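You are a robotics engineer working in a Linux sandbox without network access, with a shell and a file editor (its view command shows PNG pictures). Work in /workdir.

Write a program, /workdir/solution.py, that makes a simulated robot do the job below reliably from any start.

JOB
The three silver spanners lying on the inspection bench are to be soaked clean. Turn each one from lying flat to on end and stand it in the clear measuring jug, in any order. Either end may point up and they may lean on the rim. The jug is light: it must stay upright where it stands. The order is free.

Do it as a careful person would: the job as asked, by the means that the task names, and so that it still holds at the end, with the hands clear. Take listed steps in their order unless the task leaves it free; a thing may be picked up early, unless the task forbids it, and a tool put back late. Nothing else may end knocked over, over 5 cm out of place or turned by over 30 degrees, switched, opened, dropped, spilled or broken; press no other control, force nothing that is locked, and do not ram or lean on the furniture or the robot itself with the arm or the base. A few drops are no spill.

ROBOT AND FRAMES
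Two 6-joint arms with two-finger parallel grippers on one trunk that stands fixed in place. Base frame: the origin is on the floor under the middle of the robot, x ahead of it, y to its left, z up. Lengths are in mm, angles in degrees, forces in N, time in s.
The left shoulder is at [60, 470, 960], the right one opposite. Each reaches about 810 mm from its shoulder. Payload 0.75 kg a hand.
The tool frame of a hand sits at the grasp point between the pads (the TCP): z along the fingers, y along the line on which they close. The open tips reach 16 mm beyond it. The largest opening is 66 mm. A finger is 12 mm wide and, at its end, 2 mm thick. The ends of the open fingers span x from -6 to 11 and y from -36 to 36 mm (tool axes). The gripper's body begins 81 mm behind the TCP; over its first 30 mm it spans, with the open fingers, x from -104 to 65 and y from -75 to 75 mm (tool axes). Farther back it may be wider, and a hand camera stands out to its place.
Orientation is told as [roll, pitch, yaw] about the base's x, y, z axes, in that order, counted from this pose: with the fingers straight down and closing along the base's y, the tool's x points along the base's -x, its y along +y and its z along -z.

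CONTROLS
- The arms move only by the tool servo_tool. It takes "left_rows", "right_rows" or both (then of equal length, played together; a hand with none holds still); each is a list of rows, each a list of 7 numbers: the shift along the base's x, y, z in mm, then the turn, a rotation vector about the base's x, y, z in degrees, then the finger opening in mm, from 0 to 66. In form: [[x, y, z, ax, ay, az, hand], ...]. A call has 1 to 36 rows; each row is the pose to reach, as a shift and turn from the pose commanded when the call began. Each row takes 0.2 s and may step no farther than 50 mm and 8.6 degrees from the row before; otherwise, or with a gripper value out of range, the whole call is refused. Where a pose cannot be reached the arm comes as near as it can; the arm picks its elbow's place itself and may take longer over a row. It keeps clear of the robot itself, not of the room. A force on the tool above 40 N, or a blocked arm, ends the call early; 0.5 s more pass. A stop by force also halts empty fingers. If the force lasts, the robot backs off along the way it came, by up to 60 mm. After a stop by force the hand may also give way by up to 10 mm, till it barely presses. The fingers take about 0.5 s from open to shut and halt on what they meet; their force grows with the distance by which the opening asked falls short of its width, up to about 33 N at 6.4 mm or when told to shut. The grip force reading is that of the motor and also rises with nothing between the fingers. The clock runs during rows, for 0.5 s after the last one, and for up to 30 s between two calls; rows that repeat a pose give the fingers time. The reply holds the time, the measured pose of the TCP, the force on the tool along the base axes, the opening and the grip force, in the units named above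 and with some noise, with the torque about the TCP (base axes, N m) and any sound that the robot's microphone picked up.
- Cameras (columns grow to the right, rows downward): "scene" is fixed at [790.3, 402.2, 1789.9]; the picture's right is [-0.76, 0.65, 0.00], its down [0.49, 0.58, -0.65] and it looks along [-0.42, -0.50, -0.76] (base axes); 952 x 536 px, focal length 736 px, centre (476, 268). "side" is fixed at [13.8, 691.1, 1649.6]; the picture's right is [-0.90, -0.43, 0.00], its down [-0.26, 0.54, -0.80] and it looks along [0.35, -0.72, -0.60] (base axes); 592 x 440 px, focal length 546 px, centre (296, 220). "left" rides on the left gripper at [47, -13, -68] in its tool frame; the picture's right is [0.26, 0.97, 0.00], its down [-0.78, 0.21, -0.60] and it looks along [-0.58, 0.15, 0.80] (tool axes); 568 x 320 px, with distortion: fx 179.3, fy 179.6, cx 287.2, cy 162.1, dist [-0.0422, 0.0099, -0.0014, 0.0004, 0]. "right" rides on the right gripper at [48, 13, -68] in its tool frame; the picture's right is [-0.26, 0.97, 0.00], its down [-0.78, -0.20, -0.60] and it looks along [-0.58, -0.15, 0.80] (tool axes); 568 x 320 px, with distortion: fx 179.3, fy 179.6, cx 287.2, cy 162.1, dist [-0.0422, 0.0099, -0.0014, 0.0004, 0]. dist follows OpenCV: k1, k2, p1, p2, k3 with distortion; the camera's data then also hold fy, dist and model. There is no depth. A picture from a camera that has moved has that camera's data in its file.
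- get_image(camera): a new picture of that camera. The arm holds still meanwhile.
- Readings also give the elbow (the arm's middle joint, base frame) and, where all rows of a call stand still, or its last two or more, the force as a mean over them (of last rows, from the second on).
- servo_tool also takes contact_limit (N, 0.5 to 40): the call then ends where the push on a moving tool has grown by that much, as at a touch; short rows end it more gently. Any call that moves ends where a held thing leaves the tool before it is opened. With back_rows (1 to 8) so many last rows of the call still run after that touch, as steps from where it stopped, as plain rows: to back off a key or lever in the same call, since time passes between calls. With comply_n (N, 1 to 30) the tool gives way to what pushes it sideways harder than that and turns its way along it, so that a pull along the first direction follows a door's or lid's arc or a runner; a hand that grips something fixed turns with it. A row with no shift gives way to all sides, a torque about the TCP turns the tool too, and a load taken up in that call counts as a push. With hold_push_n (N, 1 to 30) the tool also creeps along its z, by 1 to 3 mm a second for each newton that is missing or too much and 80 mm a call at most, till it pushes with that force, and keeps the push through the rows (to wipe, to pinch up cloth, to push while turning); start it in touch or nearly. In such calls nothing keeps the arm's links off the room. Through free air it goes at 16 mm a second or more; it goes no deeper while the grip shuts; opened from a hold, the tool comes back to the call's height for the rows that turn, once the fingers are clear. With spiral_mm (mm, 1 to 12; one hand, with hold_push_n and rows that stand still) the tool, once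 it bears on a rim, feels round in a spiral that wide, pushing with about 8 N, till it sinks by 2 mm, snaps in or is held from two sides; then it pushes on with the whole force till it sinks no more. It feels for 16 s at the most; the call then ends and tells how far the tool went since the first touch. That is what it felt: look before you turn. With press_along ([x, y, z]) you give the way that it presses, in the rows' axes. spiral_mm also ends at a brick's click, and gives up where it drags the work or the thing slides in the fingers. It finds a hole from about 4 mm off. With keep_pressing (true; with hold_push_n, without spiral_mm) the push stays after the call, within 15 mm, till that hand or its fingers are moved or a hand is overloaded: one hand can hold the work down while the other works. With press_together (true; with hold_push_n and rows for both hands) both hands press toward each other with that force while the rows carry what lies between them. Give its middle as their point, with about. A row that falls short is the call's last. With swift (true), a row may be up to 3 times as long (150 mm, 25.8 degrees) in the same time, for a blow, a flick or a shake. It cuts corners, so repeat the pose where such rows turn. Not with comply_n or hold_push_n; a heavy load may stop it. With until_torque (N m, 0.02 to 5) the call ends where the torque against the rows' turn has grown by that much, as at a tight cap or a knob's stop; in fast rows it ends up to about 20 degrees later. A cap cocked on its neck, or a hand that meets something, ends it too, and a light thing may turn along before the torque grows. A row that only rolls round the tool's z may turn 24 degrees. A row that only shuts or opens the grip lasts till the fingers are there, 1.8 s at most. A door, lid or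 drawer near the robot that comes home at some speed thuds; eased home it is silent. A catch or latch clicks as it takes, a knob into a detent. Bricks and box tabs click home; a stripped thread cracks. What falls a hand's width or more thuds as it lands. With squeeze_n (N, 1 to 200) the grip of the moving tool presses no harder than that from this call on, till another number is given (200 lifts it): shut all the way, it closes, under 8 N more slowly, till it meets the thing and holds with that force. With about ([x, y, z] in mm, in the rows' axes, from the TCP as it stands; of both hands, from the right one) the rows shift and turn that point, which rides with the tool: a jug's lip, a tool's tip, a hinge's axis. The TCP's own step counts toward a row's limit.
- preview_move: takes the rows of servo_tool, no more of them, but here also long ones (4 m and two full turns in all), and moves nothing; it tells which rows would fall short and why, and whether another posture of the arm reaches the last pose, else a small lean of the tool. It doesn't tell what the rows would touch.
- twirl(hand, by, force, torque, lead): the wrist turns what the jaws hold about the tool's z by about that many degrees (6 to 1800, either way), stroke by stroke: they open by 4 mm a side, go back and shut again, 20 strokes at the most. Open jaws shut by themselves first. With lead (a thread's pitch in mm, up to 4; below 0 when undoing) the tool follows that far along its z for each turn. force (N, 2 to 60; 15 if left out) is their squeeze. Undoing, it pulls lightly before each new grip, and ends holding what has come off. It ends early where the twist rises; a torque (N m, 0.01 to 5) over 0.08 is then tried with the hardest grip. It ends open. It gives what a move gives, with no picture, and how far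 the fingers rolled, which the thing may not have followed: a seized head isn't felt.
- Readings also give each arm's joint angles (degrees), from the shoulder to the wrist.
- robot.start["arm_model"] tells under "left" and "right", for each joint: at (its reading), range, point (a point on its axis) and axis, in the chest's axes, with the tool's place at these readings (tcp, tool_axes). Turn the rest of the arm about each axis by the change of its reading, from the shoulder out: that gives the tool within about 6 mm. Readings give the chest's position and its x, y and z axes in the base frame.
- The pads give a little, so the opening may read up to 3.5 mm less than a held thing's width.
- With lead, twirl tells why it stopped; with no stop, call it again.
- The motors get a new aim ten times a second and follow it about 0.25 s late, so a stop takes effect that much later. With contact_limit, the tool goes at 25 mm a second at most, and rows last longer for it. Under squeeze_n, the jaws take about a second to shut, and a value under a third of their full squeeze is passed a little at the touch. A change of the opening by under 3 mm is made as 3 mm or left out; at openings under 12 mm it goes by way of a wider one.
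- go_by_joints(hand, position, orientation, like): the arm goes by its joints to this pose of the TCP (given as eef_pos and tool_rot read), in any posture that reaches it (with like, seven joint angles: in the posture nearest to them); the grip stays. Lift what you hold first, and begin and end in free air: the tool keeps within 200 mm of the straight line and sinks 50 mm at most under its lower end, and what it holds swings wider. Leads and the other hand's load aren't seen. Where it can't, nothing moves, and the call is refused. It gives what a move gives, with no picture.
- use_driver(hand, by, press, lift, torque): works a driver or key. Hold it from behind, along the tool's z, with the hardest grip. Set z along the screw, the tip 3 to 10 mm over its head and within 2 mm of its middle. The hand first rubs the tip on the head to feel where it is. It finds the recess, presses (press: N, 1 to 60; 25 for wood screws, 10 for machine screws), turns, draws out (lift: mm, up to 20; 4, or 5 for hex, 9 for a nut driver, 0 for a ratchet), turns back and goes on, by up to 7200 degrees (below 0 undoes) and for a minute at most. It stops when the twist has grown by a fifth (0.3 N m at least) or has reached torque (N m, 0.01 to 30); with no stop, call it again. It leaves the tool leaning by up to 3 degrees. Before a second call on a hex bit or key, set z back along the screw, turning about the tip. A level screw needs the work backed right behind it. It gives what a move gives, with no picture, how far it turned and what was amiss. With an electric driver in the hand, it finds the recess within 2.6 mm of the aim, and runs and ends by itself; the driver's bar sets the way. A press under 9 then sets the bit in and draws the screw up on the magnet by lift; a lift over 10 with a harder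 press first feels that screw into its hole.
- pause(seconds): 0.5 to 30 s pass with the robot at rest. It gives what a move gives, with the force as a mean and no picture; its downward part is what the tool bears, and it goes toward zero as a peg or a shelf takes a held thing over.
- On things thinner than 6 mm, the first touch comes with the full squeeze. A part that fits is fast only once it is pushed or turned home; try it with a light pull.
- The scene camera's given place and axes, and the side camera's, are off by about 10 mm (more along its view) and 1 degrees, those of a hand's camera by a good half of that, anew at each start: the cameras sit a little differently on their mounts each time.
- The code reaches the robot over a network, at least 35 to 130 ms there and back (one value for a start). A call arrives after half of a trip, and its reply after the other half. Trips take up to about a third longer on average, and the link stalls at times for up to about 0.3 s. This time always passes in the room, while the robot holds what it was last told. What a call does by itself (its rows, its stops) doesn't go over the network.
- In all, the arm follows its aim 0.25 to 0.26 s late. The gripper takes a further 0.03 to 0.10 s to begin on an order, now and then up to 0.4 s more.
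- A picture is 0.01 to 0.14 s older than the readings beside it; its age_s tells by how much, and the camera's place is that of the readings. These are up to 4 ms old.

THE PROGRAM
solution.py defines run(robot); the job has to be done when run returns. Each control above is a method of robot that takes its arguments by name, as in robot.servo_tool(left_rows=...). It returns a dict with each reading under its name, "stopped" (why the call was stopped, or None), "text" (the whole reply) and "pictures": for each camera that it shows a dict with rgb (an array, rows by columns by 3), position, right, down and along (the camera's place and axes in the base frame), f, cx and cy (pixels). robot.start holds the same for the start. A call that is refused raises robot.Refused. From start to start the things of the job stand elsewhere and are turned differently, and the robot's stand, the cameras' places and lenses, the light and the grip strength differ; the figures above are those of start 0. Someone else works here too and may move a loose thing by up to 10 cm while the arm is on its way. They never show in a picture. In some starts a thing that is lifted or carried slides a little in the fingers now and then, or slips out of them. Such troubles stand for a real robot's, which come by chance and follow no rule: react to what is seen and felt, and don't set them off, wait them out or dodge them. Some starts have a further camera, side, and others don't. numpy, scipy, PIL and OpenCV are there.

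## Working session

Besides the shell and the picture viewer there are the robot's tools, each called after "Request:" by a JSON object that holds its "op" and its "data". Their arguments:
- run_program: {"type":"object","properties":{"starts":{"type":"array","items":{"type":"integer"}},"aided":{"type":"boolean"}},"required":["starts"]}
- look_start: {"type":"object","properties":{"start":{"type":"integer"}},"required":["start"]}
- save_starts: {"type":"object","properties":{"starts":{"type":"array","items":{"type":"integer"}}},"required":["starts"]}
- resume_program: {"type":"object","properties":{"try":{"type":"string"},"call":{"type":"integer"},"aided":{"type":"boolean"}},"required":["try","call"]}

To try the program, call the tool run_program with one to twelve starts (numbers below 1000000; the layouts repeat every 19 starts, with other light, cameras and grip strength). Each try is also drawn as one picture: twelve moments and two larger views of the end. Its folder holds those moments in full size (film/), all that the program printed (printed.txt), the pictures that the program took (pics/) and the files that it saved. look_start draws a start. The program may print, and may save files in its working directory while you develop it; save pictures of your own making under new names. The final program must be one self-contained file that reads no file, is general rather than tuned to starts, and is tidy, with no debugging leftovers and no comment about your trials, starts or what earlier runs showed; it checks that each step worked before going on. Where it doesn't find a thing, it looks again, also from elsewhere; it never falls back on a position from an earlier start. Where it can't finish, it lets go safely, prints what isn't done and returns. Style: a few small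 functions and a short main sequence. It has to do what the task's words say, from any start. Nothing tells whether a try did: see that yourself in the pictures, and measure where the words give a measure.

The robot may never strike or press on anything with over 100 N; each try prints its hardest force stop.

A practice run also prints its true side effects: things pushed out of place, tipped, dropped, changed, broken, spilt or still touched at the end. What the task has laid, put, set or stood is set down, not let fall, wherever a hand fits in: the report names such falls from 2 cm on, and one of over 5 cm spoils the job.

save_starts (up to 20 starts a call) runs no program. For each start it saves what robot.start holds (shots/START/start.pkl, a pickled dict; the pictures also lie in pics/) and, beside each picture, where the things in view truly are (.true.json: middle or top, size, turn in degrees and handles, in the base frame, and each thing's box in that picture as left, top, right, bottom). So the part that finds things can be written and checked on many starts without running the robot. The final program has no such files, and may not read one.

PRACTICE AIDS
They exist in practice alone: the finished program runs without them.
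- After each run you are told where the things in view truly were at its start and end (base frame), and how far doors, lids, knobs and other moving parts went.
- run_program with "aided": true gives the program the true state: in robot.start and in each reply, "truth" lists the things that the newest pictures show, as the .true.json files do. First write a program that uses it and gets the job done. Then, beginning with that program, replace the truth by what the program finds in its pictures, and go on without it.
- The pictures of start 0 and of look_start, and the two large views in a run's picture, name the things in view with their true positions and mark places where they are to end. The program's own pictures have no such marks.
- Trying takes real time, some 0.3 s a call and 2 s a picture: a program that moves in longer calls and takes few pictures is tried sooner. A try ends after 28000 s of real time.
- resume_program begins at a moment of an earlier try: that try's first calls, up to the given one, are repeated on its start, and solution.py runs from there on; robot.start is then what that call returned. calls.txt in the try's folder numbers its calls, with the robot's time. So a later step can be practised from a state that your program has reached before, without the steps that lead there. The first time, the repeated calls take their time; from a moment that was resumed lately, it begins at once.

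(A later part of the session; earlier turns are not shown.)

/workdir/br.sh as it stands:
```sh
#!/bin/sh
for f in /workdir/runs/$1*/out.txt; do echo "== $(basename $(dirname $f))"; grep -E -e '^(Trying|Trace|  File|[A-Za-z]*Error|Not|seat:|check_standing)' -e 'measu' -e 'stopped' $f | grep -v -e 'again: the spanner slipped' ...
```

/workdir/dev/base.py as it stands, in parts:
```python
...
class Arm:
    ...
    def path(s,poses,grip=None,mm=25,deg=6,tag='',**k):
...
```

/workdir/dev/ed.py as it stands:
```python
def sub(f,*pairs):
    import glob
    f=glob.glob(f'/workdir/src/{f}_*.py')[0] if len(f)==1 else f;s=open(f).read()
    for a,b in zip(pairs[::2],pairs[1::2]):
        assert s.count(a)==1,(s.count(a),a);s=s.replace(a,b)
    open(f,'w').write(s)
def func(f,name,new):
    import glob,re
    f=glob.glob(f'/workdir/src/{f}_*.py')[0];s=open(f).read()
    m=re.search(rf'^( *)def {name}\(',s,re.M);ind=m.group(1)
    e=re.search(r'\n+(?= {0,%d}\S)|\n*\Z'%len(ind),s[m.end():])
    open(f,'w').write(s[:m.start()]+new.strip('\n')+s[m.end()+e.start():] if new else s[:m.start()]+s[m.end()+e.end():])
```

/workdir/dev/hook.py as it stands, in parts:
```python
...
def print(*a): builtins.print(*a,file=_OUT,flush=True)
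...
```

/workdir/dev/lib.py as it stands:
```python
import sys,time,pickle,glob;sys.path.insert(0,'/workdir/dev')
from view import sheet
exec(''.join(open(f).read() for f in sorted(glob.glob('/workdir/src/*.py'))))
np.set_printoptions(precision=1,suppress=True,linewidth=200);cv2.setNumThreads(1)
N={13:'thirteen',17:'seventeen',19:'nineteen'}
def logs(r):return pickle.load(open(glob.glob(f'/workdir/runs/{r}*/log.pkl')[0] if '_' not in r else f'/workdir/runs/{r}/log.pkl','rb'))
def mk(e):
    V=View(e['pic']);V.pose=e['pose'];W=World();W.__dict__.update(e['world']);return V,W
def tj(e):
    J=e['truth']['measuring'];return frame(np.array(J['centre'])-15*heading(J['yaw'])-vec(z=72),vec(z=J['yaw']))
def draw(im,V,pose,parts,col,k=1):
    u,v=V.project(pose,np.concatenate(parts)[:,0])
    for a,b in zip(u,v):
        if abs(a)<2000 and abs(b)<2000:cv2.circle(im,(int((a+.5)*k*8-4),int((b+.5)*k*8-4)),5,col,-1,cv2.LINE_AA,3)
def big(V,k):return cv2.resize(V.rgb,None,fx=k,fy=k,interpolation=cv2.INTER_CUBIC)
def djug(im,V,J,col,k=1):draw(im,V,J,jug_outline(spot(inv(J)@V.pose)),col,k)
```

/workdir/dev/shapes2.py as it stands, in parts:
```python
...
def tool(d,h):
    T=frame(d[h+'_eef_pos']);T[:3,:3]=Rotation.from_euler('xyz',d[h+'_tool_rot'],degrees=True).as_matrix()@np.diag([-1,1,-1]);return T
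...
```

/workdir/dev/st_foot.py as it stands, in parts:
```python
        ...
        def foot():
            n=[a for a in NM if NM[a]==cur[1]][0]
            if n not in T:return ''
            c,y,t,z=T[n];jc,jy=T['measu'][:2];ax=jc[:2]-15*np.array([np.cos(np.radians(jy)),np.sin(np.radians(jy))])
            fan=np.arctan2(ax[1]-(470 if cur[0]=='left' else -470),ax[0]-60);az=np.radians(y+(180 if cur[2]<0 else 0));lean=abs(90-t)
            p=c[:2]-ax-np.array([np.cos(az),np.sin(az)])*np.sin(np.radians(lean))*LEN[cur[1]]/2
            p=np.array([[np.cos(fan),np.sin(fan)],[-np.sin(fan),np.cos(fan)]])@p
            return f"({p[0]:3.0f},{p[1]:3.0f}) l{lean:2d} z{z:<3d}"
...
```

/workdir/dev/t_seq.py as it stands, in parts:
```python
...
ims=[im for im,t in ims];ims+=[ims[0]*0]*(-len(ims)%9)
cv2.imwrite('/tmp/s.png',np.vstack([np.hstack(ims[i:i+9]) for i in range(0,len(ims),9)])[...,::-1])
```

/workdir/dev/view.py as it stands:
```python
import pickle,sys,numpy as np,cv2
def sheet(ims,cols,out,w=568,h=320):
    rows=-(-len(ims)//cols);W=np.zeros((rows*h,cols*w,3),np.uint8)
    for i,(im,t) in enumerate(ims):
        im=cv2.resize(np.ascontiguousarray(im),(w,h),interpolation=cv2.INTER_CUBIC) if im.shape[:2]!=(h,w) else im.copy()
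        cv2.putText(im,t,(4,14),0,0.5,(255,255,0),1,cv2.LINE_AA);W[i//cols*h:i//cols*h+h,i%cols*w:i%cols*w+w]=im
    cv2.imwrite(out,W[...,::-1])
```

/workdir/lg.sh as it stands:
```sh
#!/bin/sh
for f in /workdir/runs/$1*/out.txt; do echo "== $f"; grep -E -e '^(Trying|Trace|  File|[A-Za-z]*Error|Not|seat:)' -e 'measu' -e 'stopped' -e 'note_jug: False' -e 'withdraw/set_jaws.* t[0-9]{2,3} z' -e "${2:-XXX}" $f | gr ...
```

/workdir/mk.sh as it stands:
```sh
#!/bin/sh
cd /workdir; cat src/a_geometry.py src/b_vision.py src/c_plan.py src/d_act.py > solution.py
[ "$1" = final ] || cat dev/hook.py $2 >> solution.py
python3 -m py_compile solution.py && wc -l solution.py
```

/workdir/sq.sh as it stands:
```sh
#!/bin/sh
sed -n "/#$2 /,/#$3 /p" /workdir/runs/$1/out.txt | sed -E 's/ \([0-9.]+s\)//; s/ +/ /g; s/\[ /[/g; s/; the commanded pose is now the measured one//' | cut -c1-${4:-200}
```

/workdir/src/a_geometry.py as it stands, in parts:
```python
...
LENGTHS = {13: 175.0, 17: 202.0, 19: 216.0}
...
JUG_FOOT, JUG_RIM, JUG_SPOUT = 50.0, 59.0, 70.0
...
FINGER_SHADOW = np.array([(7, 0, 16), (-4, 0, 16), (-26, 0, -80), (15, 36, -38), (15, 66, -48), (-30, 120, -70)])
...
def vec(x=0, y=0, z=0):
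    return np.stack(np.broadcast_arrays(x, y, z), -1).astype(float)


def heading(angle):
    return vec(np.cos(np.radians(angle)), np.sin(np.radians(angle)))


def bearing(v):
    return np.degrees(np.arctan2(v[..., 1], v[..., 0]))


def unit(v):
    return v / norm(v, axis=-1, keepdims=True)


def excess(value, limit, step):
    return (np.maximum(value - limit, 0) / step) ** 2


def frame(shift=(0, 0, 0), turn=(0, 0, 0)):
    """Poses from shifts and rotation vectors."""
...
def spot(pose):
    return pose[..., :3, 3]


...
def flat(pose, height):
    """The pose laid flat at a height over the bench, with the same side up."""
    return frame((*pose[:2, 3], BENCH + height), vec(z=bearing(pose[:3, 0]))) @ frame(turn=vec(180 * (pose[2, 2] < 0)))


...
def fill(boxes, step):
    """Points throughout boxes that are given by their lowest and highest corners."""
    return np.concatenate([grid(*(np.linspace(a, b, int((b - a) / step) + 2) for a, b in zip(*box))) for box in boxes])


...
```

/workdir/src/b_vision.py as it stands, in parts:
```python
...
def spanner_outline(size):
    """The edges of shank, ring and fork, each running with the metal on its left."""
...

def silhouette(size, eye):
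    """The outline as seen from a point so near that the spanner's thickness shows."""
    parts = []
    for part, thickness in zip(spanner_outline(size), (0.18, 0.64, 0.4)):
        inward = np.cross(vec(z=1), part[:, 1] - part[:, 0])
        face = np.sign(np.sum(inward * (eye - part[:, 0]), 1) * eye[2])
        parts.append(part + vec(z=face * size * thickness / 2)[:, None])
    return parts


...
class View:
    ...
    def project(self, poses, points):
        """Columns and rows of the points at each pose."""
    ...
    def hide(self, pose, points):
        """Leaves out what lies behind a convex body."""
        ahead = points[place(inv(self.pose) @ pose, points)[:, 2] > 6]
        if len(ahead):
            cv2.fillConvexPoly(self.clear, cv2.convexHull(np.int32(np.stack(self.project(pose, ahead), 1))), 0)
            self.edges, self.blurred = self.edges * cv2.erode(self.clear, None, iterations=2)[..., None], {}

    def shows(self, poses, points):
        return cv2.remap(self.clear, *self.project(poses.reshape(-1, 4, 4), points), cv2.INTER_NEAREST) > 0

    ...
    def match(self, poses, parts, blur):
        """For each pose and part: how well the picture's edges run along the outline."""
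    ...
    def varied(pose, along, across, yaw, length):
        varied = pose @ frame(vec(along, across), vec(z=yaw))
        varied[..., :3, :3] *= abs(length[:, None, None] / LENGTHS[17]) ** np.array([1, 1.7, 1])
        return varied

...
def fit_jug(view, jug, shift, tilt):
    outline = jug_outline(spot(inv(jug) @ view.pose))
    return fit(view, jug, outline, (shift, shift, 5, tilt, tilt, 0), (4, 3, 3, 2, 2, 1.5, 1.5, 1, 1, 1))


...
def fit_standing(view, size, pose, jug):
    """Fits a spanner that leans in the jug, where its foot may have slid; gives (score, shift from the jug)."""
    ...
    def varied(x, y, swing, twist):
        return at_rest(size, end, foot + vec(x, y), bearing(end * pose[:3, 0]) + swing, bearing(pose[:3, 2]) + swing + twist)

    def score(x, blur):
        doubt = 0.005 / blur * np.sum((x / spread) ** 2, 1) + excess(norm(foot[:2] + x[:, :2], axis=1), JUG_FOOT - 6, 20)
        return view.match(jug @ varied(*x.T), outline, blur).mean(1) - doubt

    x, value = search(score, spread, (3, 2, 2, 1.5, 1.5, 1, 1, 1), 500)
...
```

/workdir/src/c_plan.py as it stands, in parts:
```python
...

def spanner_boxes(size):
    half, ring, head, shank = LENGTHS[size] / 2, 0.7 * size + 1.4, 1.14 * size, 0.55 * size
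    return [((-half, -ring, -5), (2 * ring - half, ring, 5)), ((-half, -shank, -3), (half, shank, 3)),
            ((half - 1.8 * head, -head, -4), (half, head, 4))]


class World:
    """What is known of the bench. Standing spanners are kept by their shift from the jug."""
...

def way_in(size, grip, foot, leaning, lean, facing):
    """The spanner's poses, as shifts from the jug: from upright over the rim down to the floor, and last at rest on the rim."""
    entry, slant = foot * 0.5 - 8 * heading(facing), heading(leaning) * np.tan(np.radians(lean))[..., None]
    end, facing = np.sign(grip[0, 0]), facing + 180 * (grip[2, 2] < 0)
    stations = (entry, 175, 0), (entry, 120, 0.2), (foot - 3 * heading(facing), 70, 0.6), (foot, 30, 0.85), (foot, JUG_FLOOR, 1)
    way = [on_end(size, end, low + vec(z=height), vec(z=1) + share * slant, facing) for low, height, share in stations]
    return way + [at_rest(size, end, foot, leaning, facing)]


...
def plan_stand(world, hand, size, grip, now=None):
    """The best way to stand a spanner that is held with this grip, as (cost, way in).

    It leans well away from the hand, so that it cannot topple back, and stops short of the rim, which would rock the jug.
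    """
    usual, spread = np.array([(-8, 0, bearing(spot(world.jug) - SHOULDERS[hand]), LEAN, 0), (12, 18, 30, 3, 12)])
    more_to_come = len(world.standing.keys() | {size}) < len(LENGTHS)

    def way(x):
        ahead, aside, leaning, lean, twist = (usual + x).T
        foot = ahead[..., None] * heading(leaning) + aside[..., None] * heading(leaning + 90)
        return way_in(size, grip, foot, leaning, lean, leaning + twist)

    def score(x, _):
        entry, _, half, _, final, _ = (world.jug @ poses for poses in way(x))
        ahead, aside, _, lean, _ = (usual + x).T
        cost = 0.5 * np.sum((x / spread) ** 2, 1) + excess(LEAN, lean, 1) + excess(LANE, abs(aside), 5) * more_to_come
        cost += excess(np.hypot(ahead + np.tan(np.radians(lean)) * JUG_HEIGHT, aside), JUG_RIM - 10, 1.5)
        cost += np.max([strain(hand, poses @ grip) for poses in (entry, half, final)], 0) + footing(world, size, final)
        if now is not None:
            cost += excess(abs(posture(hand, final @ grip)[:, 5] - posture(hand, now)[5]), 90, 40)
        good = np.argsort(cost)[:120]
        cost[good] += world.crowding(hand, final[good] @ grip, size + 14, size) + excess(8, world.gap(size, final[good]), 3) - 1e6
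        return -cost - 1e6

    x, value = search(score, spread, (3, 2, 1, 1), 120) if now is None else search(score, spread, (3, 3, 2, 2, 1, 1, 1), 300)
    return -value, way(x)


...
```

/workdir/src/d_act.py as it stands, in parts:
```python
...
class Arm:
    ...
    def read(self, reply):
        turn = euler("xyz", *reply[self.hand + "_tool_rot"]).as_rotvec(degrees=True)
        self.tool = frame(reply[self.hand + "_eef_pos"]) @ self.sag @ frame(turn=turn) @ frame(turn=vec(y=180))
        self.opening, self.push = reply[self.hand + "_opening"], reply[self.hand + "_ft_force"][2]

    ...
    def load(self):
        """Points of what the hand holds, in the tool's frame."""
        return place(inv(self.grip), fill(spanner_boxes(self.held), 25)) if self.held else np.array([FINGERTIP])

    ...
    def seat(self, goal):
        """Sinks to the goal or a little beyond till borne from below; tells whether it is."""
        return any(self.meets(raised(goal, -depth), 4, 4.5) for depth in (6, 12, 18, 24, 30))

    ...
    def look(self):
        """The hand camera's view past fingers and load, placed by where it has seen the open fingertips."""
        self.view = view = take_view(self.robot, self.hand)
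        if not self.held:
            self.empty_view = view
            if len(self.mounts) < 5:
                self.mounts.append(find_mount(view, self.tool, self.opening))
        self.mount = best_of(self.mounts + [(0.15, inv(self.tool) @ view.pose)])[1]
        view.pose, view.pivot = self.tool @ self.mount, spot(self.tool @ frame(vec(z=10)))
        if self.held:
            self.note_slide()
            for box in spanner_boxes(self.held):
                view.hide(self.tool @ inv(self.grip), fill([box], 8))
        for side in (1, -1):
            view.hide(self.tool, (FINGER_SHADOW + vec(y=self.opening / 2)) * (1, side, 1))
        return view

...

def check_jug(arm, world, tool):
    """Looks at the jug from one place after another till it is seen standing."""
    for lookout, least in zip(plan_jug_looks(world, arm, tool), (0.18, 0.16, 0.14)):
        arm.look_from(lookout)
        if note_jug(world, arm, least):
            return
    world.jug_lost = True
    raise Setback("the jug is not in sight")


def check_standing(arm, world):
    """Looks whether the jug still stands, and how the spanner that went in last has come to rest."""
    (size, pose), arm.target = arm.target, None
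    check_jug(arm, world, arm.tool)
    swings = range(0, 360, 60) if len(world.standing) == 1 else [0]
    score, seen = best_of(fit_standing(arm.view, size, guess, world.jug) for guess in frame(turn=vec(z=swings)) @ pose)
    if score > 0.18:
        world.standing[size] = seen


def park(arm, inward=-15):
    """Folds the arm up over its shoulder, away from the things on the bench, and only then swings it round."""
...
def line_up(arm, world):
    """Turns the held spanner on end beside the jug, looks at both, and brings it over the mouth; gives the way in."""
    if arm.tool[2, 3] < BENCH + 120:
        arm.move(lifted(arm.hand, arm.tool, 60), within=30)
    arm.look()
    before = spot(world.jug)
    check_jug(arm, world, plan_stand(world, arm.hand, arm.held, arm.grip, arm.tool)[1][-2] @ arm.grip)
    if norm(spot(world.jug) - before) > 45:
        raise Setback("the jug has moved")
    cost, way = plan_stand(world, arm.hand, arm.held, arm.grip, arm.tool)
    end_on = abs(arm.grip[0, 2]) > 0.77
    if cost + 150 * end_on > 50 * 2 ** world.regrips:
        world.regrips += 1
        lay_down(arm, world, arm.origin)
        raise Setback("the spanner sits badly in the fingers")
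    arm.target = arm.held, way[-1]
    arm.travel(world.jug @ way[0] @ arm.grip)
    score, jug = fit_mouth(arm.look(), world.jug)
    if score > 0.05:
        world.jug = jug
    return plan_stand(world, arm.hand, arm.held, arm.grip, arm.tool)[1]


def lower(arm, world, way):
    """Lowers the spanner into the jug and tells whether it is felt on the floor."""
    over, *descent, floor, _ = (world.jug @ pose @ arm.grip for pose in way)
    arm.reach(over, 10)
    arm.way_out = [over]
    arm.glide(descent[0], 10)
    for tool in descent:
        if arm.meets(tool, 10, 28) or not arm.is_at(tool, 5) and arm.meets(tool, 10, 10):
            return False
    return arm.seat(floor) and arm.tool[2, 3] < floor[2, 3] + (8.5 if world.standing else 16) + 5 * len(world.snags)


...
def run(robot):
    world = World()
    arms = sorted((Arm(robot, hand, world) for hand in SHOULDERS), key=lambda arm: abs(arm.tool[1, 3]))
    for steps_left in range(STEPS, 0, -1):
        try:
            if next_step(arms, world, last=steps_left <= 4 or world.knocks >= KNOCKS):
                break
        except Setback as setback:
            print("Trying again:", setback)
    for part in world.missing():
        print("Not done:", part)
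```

```bash
cd /workdir && ./br.sh 034 && python3 dev/st_foot.py 034 | cut -c5-
```

```text
== 034_start311
!spanner has moved; #28 grasp/pinch STOP 42 N ;seat high 1 true 3.0;fs 13:1;seat high 2 true 3.0;fs 13:2 17:3; #135 lower/seat [measu [513 109 932] y2 t0 z0];seat high -0 true 2.0;fs 13:2 17:4 19:7;
== 034_start317
 #15 grasp/pinch STOP 40 N  ;!spanner has moved;!fingers missed the shank;seat high -5 true 3.0;fs 17:3; #120 stand/lower [measu [515 108 932] y1 t0 z0];seat high 7 true 5.0;fs 17:6 19:2;seat high -1 true 3.0;fs 17:3 19:2 13:16;
== 034_start320
seat high 4 true 4.0;fs 13:46;seat high -7 true 2.0;fs 13:44 17:2; #120 stand/lower [measu [612 58 933] y3 t0 z0]; #121 stand/lower [measu [611 58 932] y3 t0 z0];seat high -6 true 0.0;fs 13:46 17:3 19:9;
== 034_start323
seat high -5 true 2.0;fs 13:2; #82 lower/seat [measu [564 -90 932] y0 t0 z0];seat high -5 true 2.0; #84 withdraw/set_jaws [measu [559 -88 932] y-6 t0 z0];fs 13:17 17:5;!spanner has moved;seat high 9 true 23.0;!spanner did not reach the jug's floor; #175 lower/seat [measu [558 -91 932] y-5 t0 z0]; #176 lower/seat [measu [555 -95 932] y-5 t0 z0];seat high 7 true 20.0;fs 13:18 17:5 19:14;
== 034_start326
seat high 4 true 2.0;fs 13:2;seat high -2 true 6.0;fs 13:1 17:5; #141 lower/seat [measu [476 -322 932] y-45 t0 z0];seat high 3 true 3.0;fs 13:11 17:10 19:9;
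== 034_start327
seat high -4 true 9.0; #41 withdraw/set_jaws [measu [613 12 932] y-4 t0 z0]; #42 stand/withdraw [measu [613 15 932] y-2 t0 z0];fs 13:29;seat high -4 true 2.0;fs 13:31 17:1;seat high -0 true 3.0;fs 13:32 17:3 19:7;
== 034_start328
seat high 1 true 2.0;fs 13:2;!spanner has moved;seat high -10 true 3.0; #85 stand/withdraw [measu [473 -320 932] y-43 t0 z0];fs 13:12 17:3; #113 lay_down/reach SLIP [ninet [411 -198 865] y-159 t1 z-2];!spanner is not between the fingers as planned; #149 travel/reach SLIP [ninet [502 -173 865] y4 t1 z-2]; #169 next_step/line_up SLIP [ninet [502 -163 865] y-15 t1 z-2] [seven [465 -293 952] y39 t58 z2]; #200 stand/lower [measu [469 -331 932] y-29 t0 z0];seat high -11 true 2.0;fs 13:9 17:8 19:9;
== 034_start329
 #33 lower/seat [measu [565 -41 932] y-1 t0 z0];seat high 1 true 5.0; #35 withdraw/set_jaws [measu [564 -43 932] y1 t0 z0];fs 13:46; #79 lower/seat [measu [566 -43 932] y-1 t0 z0];seat high -0 true 3.0;fs 13:53 17:2; #110 lay_down/reach SLIP [ninet [412 2 865] y-102 t1 z-2];!spanner has moved; #138 grasp/pinch STOP 40 N ;seat high 27 true 30.0;!spanner did not reach the jug's floor;seat high 27 true 30.0;!spanner did not reach the jug's floor;seat high 23 true 31.0;!spanner did not reach the jug's floor; #214 next_step/withdraw SLIP [ninet [563 -50 957] y143 t57 z2] [seven [553 -63 952] y130 t58 z2] [thirt [569 -47 941] y48 t60 z1];fs 13:56 17:13 19:6;!spanner is not where it was;Not done: standing the 19 mm spanner in the jug;
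311 l13R plan( -4, 18) l18 | ( -6, 11) l16 z28  | ( -8, 13) l19 z2   | ( -9, 14) l22 z1  
311 l17R plan(-17,-20) l18 | (-18,-24) l15 z27  | (-16,-24) l17 z2   | (-35,-18) l32 z2  
311 l19R plan(-20, 16) l18 | (-23, 18) l14 z29  | (-23, 17) l17 z2   | (-24, 15) l24 z0  
317 l17R plan( -8,-21) l18 | (-10,-24) l13 z33  | (-14,-22) l18 z3   | (-37,-22) l33 z1  
317 l19R plan(-16, 16) l18 | (-21, 15) l14 z24  | (-24, 11) l18 z5   | (-35,  6) l30 z0  
317 l13R plan( -4,-32) l18 | (-13,-35) l18 z31  | (-15,-35) l22 z3   | (-14,-34) l25 z3  
320 l13R plan( -1,-23) l18 | ( -7,-27) l17 z28  | ( -2,-26) l17 z4   | ( -1,-26) l23 z2  
320 l17R plan(-18, 16) l17 | (-18, 13) l13 z36  | (-19, 15) l16 z2   | (-39,  1) l32 z0  
320 l19R plan( -5,-28) l21 | ( -9,-28) l17 z32  | ( -8,-25) l20 z0   | (-11,-29) l25 z1  
323 r13F plan(-13,-18) l18 | (-10,-19) l14 z32  | (-12,-19) l19 z2   | (-12,-19) l22 z2  
323 r17F plan( -6, 26) l20 | (-11, 25) l16 z34  | ( -8, 24) l20 z2   | (-19, 35) l30 z4  
323 r19F plan(-27, -5) l18 | (-39,-10) l24 z23  | (-39,-10) l24 z23  | (-39,-10) l24 z23 
323 r19F plan(-27,-18) l20 | (-33,-15) l26 z20  | (-33,-15) l26 z20  | (-35, -9) l33 z18 
326 r13F plan( -6,-18) l19 | ( -6,-20) l13 z23  | ( -8,-17) l17 z2   | ( -9,-17) l23 z2  
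326 r17F plan( -9, 17) l19 | (-11, 16) l12 z35  | ( -9, 16) l15 z6   | ( -7, 16) l21 z2  
326 r19R plan(-29, -7) l18 | (-34,-10) l14 z26  | (-32,-10) l17 z3   | (-41, -6) l31 z-1 
327 l13R plan(-30,  9) l17 | (-30,  7) l15 z39  | (-27,  9) l17 z9   | (-25, 11) l27 z1  
327 l17R plan(-33, -2) l18 | (-33,  1) l15 z31  | (-31,  0) l17 z2   | (-41, -4) l33 z3  
327 l19R plan(-43,-16) l18 | (-40,-12) l11 z29  | (-38,-16) l13 z3   | (-38,-20) l31 z2  
328 r13F plan( -7,-18) l19 | ( -5,-18) l12 z27  | (-10,-17) l18 z2   | (-15,-18) l25 z3  
328 r17F plan( -6, 17) l18 | ( -6, 11) l12 z44  | ( -7, 12) l16 z3   | ( -7, 12) l21 z2  
328 r19R plan(-32,-21) l18 | (-31,-30) l14 z41  | (-30,-30) l17 z2   | (-34,-33) l30 z3  
329 r13F plan(-24,-19) l18 | (-25,-20) l13 z31  | (-23,-19) l15 z5   | (-37,-23) l34 z3  
329 l17R plan(-22, 16) l17 | (-32, 14) l14 z31  | (-33,  9) l18 z3   | (-44, -4) l35 z3  
329 l19R plan(-19, 22) l17 | (-32, 16) l19 z30  | (-32, 16) l19 z30  | (-32, 16) l19 z30 
329 l19R plan(-10, 18) l16 | (-34, 12) l22 z30  | (-34, 12) l22 z30  | (-34, 12) l22 z30 
329 l19R plan( -1, 19) l16 | (-35,  9) l27 z31  | (-35,  9) l27 z31  | (-35,  9) l27 z31 
```

```bash
cd /workdir && for s in 320 327 329 311 323 326; do grep -m6 fit_standing runs/034_start$s/out.txt | cut -d' ' -f2,3 | tr '\n' ';'; echo; done; for s in 327 328 323; do grep -E '^(plan_stand|seat)' runs/034_start$s/out.txt | grep -B1 ^seat | grep plan | cut -c12-110; done; ./sq.sh 034_start328 166 170;  ./sq.sh 034_start328 194 201
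```

```text
0.19 24->61;0.22 44->71;0.25 53->56;0.31 48->46;0.21 30->37;0.05 5->19;
0.22 11->2;0.13 20->35;0.15 33->30;0.24 38->29;0.06 35->33;0.11 23->29;
0.30 22->3;0.20 20->19;0.19 26->45;0.39 32->45;0.41 33->46;0.23 29->47;
0.27 5->1;0.17 32->3;0.14 53->46;0.25 60->48;0.11 51->69;0.20 29->19;
0.42 5->2;0.32 34->2;0.22 54->58;0.30 60->67;0.32 50->66;0.26 27->5;
0.41 5->2;0.31 27->2;0.11 50->68;0.24 61->56;0.17 55->66;0.12 34->63;
 11.8 foot[-30.   9.] lean17 az20 tool12 q[568. -42.  73.  21.  33. 152.] entry[561. -46.  60.  37.
 12.3 foot[-33.  -2.] lean18 az34 tool8 q[562. -41.  73.  16.  29. 154.] entry[567. -46.  59.  35. 
 33.5 foot[-43. -16.] lean18 az23 tool20 q[567. -46.  71.  34.  41. 136.] entry[570. -50.  58.  47.
 5.2 foot[ -7. -18.] lean19 az-3 tool-31 q[ 410.   30.   62.  -28.   47. -138.] entry[ 422.   35.  
 7.5 foot[-6. 17.] lean18 az11 tool35 q[380.  11.  63.  47.  43. 113.] entry[399.   3.  41.  54.  5
 9.6 foot[-32. -21.] lean18 az31 tool31 q[351.   6.  57.  50.  44. 104.] entry[400.  -6.  39.  60. 
 10.2 foot[-13. -18.] lean18 az-3 tool-25 q[ 557.   41.   70.  -21.   55. -151.] entry[ 544.   44. 
 20.1 foot[-6. 26.] lean20 az-30 tool-9 q[ 524.   41.   71.  -15.   37. -151.] entry[ 513.   46.   
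 2.7 foot[-27.  -5.] lean18 az-15 tool-22 q[ 540.   42.   68.  -19.   52. -149.] entry[ 536.   46. 
 13.6 foot[-27. -18.] lean20 az0 tool-21 q[ 528.   42.   70.  -24.   45. -151.] entry[ 513.   43.  
 #166 333s grasp/pinch r n12 d[0 0 0 0 0 0 0] p[462 -161 883] F[0 -2 6] o18.4 
 #167 335s next_step/withdraw r n8 d[-1 -1 62 5 -7 0 0] p[459 -164 919] F[11 10 -7] o18.4 [ninet [500 -178 903] y3 t4 z30]
 #168 336s next_step/withdraw r n4 d[3 3 27 2 -3 1 0] p[461 -162 943] F[6 9 -7] o18.4 [ninet [503 -176 928] y4 t7 z50] [seven [466 -292 952] y38 t58 z2]
 #169 339s next_step/line_up r n6 d[0 0 60 4 -5 0 0] p[462 -163 1004] F[0 -1 0] o0.0 stopped in row 6 (right hand): the held thing left the tool [ninet [502 -163 865] y-15 t1 z-2] [seven [465 -293 952
Trying again: the spanner slipped out
 #170 340s withdraw/set_jaws r n2 d[0 0 0 0 0 0 42] p[462 -163 1005] F[0 -1 0] o42.0 
 #194 pic right 
note_grip: v38 0.23 tip[-41.5 0.3 -3.9] lean24 az180 side-0 true [-6.2 -0.8 0.9]
look: view 38 right q[423. 26. 35. 14. 75. 152.]
note_jug: True [-4.9 -0.7 0. ] score 0.23 z -7 sag [4. -4.8]
plan_stand: 9.4 foot[-32. -21.] lean18 az28 tool34 q[365. 5. 59. 53. 46. 101.] entry[408. -5. 41. 62. 63. 105.] centre [460.5 -319.9 966.7]
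 #195 394s line_up/travel r n25 d[103 -59 58 28 -22 0 0] p[435 -349 1184] F[13 0 5] o18.4 [ninet [451 -349 1158] y0 t93 z189]
 #196 pic right 
note_grip: v39 0.22 tip[-41.4 0.9 -2.1] lean26 az-180 side0 true [-18.7 13.1 4.6]
look: view 39 right q[401. -5. 41. 62. 60. 108.]
fit_mouth: 0.051 [-13. -8. 0.]
plan_stand: 9.6 foot[-32. -21.] lean18 az31 tool31 q[351. 6. 57. 50. 44. 104.] entry[400. -6. 39. 60. 63. 107.] centre [459.7 -318.4 966.6]
 #197 396s lower/reach r n2 d[-16 -6 4 -2 -1 2 0] p[421 -355 1190] F[14 1 3] o18.4 [ninet [436 -356 1164] y-16 t92 z195]
 #198 397s stand/lower r n6 d[4 8 -57 -4 2 1 0] p[417 -348 1143] F[0 -2 6] o18.4 [ninet [433 -350 1115] y-53 t88 z145]
 #199 398s stand/lower r n2 d[8 1 -9 0 1 -1 0] p[424 -346 1134] F[-4 -2 3] o18.4 [ninet [439 -349 1106] y-68 t87 z136]
 #200 400s stand/lower r n6 d[9 8 -51 -6 5 0 0] p[434 -338 1083] F[1 -1 5] o18.4 [ninet [446 -344 1053] y-112 t78 z85] [measu [469 -331 932] y-29 t0 z0] [seven [467 -315 951] y34 t56 z4] [thirt [472 -
 #201 402s stand/lower r n5 d[4 6 -42 -4 2 -1 0] p[439 -331 1041] F[2 0 5] o18.4 [ninet [449 -339 1008] y-117 t76 z41]
```

```bash
cd /workdir/dev && cat > t_older.py <<'E'
from lib import *
import os
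if len(sys.argv)>1:exec(open(sys.argv[1]).read())
def prep(f):
    L=pickle.load(open(f,'rb'));o=[]
    for i,e in enumerate(L):
        if 'check_jug' in e['who'] and not e['held'] and 1<=len(e['world']['standing'])<=2 and 'check_jug' not in L[i+1]['who']:
            V,W=mk(e);V.pivot=spot(e['tool']@frame(vec(z=10)))
            for side in (1,-1):V.hide(e['tool'],(FINGER_SHADOW+vec(y=e['open']/2))*(1,side,1))
            js,J=fit_jug(V,W.jug,14,2.5);js,J=fit_jug(V,flat(J,0),8,2.5);J=J@frame(turn=vec(z=-bearing(J[:3,0])))
            o.append((f.split('/')[-2].replace('start','')[1:]+f'v{i}',e,J))
    return o
from multiprocessing import Pool
if not os.path.exists('/tmp/older.pkl'):pickle.dump(Pool(2).map(prep,sorted(glob.glob('/workdir/runs/03[1-9]*/log.pkl'))),open('/tmp/older.pkl','wb'))
D=pickle.load(open('/tmp/older.pkl','rb'))
def one(k):
    M={};o=[]
    for name,e,J in D[k]:
        V,W=mk(e)
        for side in (1,-1):V.hide(e['tool'],(FINGER_SHADOW+vec(y=e['open']/2))*(1,side,1))
        W.standing.update(M);im=big(V,2);txt=''
        for n,(s,P) in enumerate(reversed(W.standing.items())):
            sc,Q=fit_standing(V,s,P,J);t=e['truth'][N[s]]['centre']-spot(tj(e));o.append((name,n,s,sc,norm(spot(P)-t),norm(spot(Q)-t),im))
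            draw(im,V,J@Q,spanner_outline(s),[(255,0,0),(0,0,255)][n],2)
            if sc>0.2:
                M[s]=Q
                for box in spanner_boxes(s):V.hide(J@Q,fill([box],8))
        u,v=V.project(J,np.array([[0,0,100.]]));im[:220,:220]=cv2.getRectSubPix(im,(220,220),(float(u[0])*2,float(v[0])*2))
    return o
R=sum(Pool(2).map(one,range(len(D))),[])
for n in (0,1):
    A=np.array([r[3:6] for r in R if r[1]==n]);print(n,len(A),'before>10',(A[:,1]>10).sum(),[(t,int((np.where(A[:,0]>t,A[:,2],A[:,1])>10).sum())) for t in (0.1,0.15,0.18,0.2,0.22,0.25)])
B=[r for r in R if r[5]>10]
print(' '.join(f'{r[0]}/{r[1]}:{r[3]:.2f}({r[4]:.0f}>{r[5]:.0f})' for r in B))
ims=[r[6][:220,:220].copy() for r in B][:18]
for im,r in zip(ims,B):cv2.putText(im,f'{r[0]}/{r[1]}',(2,12),0,0.45,(255,255,0))
ims+=[ims[0]*0]*(-len(ims)%6);cv2.imwrite('/tmp/s.png',np.vstack([np.hstack(ims[i:i+6]) for i in range(0,len(ims),6)])[...,::-1])
E
export OMP_NUM_THREADS=1 OPENBLAS_NUM_THREADS=1; python3 t_older.py
```

```text
0 64 before>10 35 [(0.1, 3), (0.15, 3), (0.18, 4), (0.2, 5), (0.22, 8), (0.25, 11)]
1 32 before>10 10 [(0.1, 12), (0.15, 11), (0.18, 11), (0.2, 9), (0.22, 10), (0.25, 12)]
31_200v41/1:0.13(5>43) 31_305v17/1:0.11(3>34) 31_306v17/1:0.32(3>19) 32_310v17/1:0.23(13>28) 32_311v24/1:0.11(32>38) 32_315v17/1:0.26(3>25) 32_316v17/1:0.19(4>18) 32_317v9/0:0.11(37>44) 32_317v17/0:0.24(25>26) 32_317v17/1:0.15(26>40) 33_317v22/1:0.10(6>41) 33_320v20/1:0.19(4>42) 33_325v19/1:0.23(18>21) 34_323v17/0:0.25(13>10) 34_326v18/1:0.25(1>47) 34_328v20/1:0.24(12>39)
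```

View /tmp/s.png

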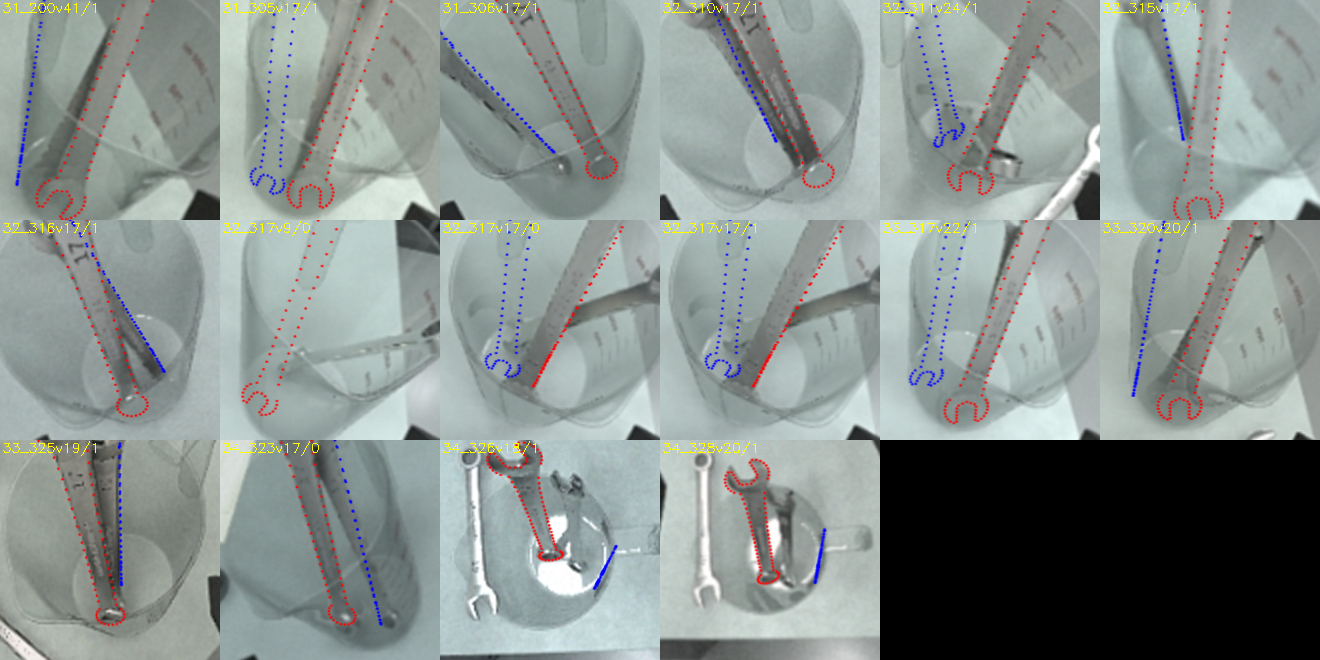

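```bash
cd /workdir && cat > /tmp/e.py <<'E'
import sys;sys.path.insert(0,'/workdir/dev')
from ed import *
sub('b','''        doubt = 0.005 / blur * np.sum((x / spread) ** 2, 1) + excess(norm(foot[:2] + x[:, :2], axis=1), JUG_FOOT - 6, 20)
        return view.match(jug @ varied(*x.T), outline, blur).mean(1) - doubt
''','''        poses = jug @ varied(*x.T)
        edge_on = excess(0.35, abs(unit(spot(inv(poses) @ view.pose))[:, 2]), 0.5)
        doubt = 0.005 / blur * np.sum((x / spread) ** 2, 1) + excess(norm(foot[:2] + x[:, :2], axis=1), JUG_FOOT - 6, 20)
        return view.match(poses, outline, blur).mean(1) - doubt - edge_on
''')
E
python3 /tmp/e.py; cd dev; export OMP_NUM_THREADS=1 OPENBLAS_NUM_THREADS=1; python3 t_older.py; sed -i 's/abs(unit(spot(inv(poses) @ view.pose))\[:, 2\])/abs(unit(spot(inv(poses) @ view.pose)[:, 1:])[:, 1])/; s/excess(0.35, abs/excess(0.45, abs/' ../src/b_vision.py; python3 t_older.py
```

```text
0 64 before>10 35 [(0.1, 2), (0.15, 2), (0.18, 3), (0.2, 4), (0.22, 7), (0.25, 11)]
1 32 before>10 10 [(0.1, 6), (0.15, 5), (0.18, 5), (0.2, 5), (0.22, 6), (0.25, 10)]
31_200v41/1:0.11(5>39) 31_305v17/1:0.11(3>34) 32_311v24/1:0.11(32>38) 32_316v17/1:0.16(4>11) 32_317v9/0:0.11(37>44) 32_317v17/1:0.14(26>41) 33_317v22/1:0.10(6>41) 33_320v20/1:0.13(4>31) 34_323v17/0:0.25(13>10)
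0 64 before>10 35 [(0.1, 2), (0.15, 2), (0.18, 3), (0.2, 4), (0.22, 7), (0.25, 11)]
1 32 before>10 10 [(0.1, 8), (0.15, 7), (0.18, 6), (0.2, 6), (0.22, 7), (0.25, 10)]
31_200v41/1:0.11(5>39) 31_305v17/1:0.11(3>34) 32_310v17/1:0.15(13>11) 32_311v24/1:0.11(32>38) 32_316v17/1:0.16(4>11) 32_317v9/0:0.11(37>44) 32_317v17/1:0.14(26>41) 33_317v22/1:0.10(6>26) 33_320v20/1:0.13(4>31) 34_323v17/0:0.25(13>10) 34_328v20/1:0.22(12>43)
```

```bash
cd /workdir && cat > /tmp/e.py <<'E'
import sys;sys.path.insert(0,'/workdir/dev')
from ed import *
sub('b','excess(0.45, abs(unit(spot(inv(poses) @ view.pose)[:, 1:])[:, 1]), 0.5)','excess(0.35, abs(unit(spot(inv(poses) @ view.pose))[:, 2]), 0.5)',
'''    def shows(self''','''    def hide_spanner(self, size, pose):
        for box in spanner_boxes(size):
            self.hide(pose, fill([box], 8))

    def shows(self''',
'''def silhouette(''','''def spanner_boxes(size):
    half, ring, head, shank = LENGTHS[size] / 2, 0.7 * size + 1.4, 1.14 * size, 0.55 * size
    return [((-half, -ring, -5), (2 * ring - half, ring, 5)), ((-half, -shank, -3), (half, shank, 3)),
            ((half - 1.8 * head, -head, -4), (half, head, 4))]


def silhouette(''')
func('c','spanner_boxes','')
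sub('c','def way_in(size, grip, foot, leaning, lean, facing):','def way_in(size, grip, entry, foot, leaning, lean, facing):',
'    entry, slant = foot * 0.5 - 8 * heading(facing), heading(leaning)','    slant = heading(leaning)',
'LEAN, 0), (12, 18, 30, 3, 12)])','LEAN, 0, 10), (12, 18, 30, 3, 12, 6)])',
'ahead, aside, leaning, lean, twist = ','ahead, aside, leaning, lean, twist, back = ',
'way_in(size, grip, foot, leaning, lean, leaning + twist)','way_in(size, grip, foot / 4 - back[..., None] * heading(leaning + twist), foot, leaning, lean, leaning + twist)',
'ahead, aside, _, lean, _ = ','ahead, aside, _, lean, *_ = ')
sub('d','''            for box in spanner_boxes(self.held):
                view.hide(self.tool @ inv(self.grip), fill([box], 8))
''','''            view.hide_spanner(self.held, self.tool @ inv(self.grip))
''','''    if score > 0.05:
        world.jug = jug
''','''    if score > 0.05:
        shift, across = spot(jug - world.jug), arm.tool[:3, 1] * (1, 1, 0)
        world.jug = frame(0.4 * shift + 0.5 * (shift @ across) * across) @ world.jug
''','''    return arm.seat(floor) and arm.tool[2, 3] < floor[2, 3] + (8.5 if world.standing else 16) + 5 * len(world.snags)
''','''    leeway = np.interp(len(world.snags) + (not world.standing), (0, 1, 2), (8.5, 15, 32))
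    return arm.seat(floor) and arm.tool[2, 3] < floor[2, 3] + leeway
''','print("Not done:", part)','print("Not done, or not seen to be:", part)')
func('d','check_standing','''
def check_standing(arm, world):
    """Looks whether the jug still stands, and how the spanners in it have come to rest, the uppermost first."""
    arm.target = None
    check_jug(arm, world, arm.tool)
    for size in reversed(world.standing):
        score, seen = fit_standing(arm.view, size, world.standing[size], world.jug)
        if score > 0.17:
            world.standing[size] = seen
            arm.view.hide_spanner(size, world.jug @ seen)
''')
E
python3 /tmp/e.py; ./mk.sh; ./lg.sh 034_start329 '^(plan_pick|Trying|note_spanners|seat)' | cut -c1-140
```

```text
1260 solution.py
== /workdir/runs/034_start329/out.txt
note_spanners: 1.17/219 1.17/180 1.14/204 -> 19:[10.3 13.1 1. ] y-92 13:[8.7 11.3 2. ] y-91 17:[7. 13.1 1. ] y-90
pick: right 13 tip[28.6] lean28 az0 
note_spanners: 1.14/204 1.13/216 1.12/176 -> 17:[-4.1 -2.5 1. ] y-89 19:[-2.3 -0. 1. ] y-89 13:[-2.8 -4.9 2. ] y-89
pick: right 13 tip[28.6] lean28 az0 
 #33 69s lower/seat o13.9 [measu [565 -41 932] y-1 t0 z0] [thirt [562 -55 951] y42 t75 z5]
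seat: True high 1 true 5.0 jugz -2
 #35 71s withdraw/set_jaws o27.9 [measu [564 -43 932] y1 t0 z0] [thirt [555 -40 939] y67 t56 z3]
pick: left 17 tip[-46. 0. -6.] lean12 az180 
note_spanners: 0.98/215 0.85/203 -> 19:[-12.8 -11.5 1. ] y-97 17:[-13.5 -5.7 1. ] y-96
pick: left 17 tip[-46. 0. -6.] lean12 az180 
 #79 167s lower/seat o15.9 [measu [566 -43 932] y-1 t0 z0] [seven [562 -28 961] y150 t72 z3] [thirt [564 -43 940] y55 t57 z2]
seat: True high -0 true 3.0 jugz 1
 #82 170s withdraw/set_jaws o29.9 [seven [559 -54 949] y136 t55 z3] [thirt [567 -46 940] y51 t58 z2]
pick: right 19 tip[18. 0. -6.] lean44 az-12 drag to [395.1 -5.5 866. ]
note_spanners: 0.95/230 -> 19:[-29.5 15.7 1. ] y-87
pick: right 19 tip[38. 0. -6.] lean44 az-12 drag to [394.2 2.3 866. ]
 #110 229s lay_down/reach o0.0 SLIP [ninet [412 2 865] y-102 t1 z-2]
pick: right 19 tip[38. 0. -6.] lean44 az-12 drag to [401. -2.9 866. ]
note_spanners: 0.84/244 -> 19:[-20.1 37.9 1. ] y-98
pick: right 19 tip[17.8] lean28 az0 
Trying again: the spanner has moved
pick: left 19 tip[-18. 0. -6.] lean-0 az180 drag to [339.6 8.5 866. ]
note_jug: False [-9.9 36.8 0. ] score 0.03 z 6 sag [2.9 3.5]
note_spanners: 0.99/220 0.61/213 -> 19:[-21.1 -18.9 1. ] y-108
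pick: left 19 tip[0. 0. -6.] lean20 az-170 side6 drag to [380.4 -6.8 866. ]
 #138 295s grasp/pinch o22.6 stopped in row 8 (left hand): the force on the tool passed its limit at 40 N (the readings are from after the s
pick: left 19 tip[0. 0. -6.] lean20 az-158 side6 drag to [409. 9.6 866. ]
note_spanners: 0.95/215 -> 19:[-14. -10. 1.] y-96
pick: left 19 tip[-46. 0. -6.] lean12 az180 
seat: True high 27 true 30.0 jugz 5
Trying again: the spanner did not reach the jug's floor
seat: True high 27 true 30.0 jugz -1
Trying again: the spanner did not reach the jug's floor
seat: True high 23 true 31.0 jugz -1
Trying again: the spanner did not reach the jug's floor
 #214 439s next_step/withdraw o0.0 SLIP [ninet [563 -50 957] y143 t57 z2] [seven [553 -63 952] y130 t58 z2] [thirt [569 -47 941] y48 t60 z1]
pick: right 19 tip[17.8] lean36 az0 
note_jug: False [-5.9 0.3 0. ] score 0.17 z -1 sag [-0.9 -6.5]
note_spanners: -> 
note_spanners: 0.63/234 -> 
Trying again: the spanner is not where it was
note_spanners: 0.60/230 -> 
note_spanners: 0.60/233 -> 
note_spanners: -> 
note_spanners: 0.62/234 -> 
Not done: standing the 19 mm spanner in the jug
```

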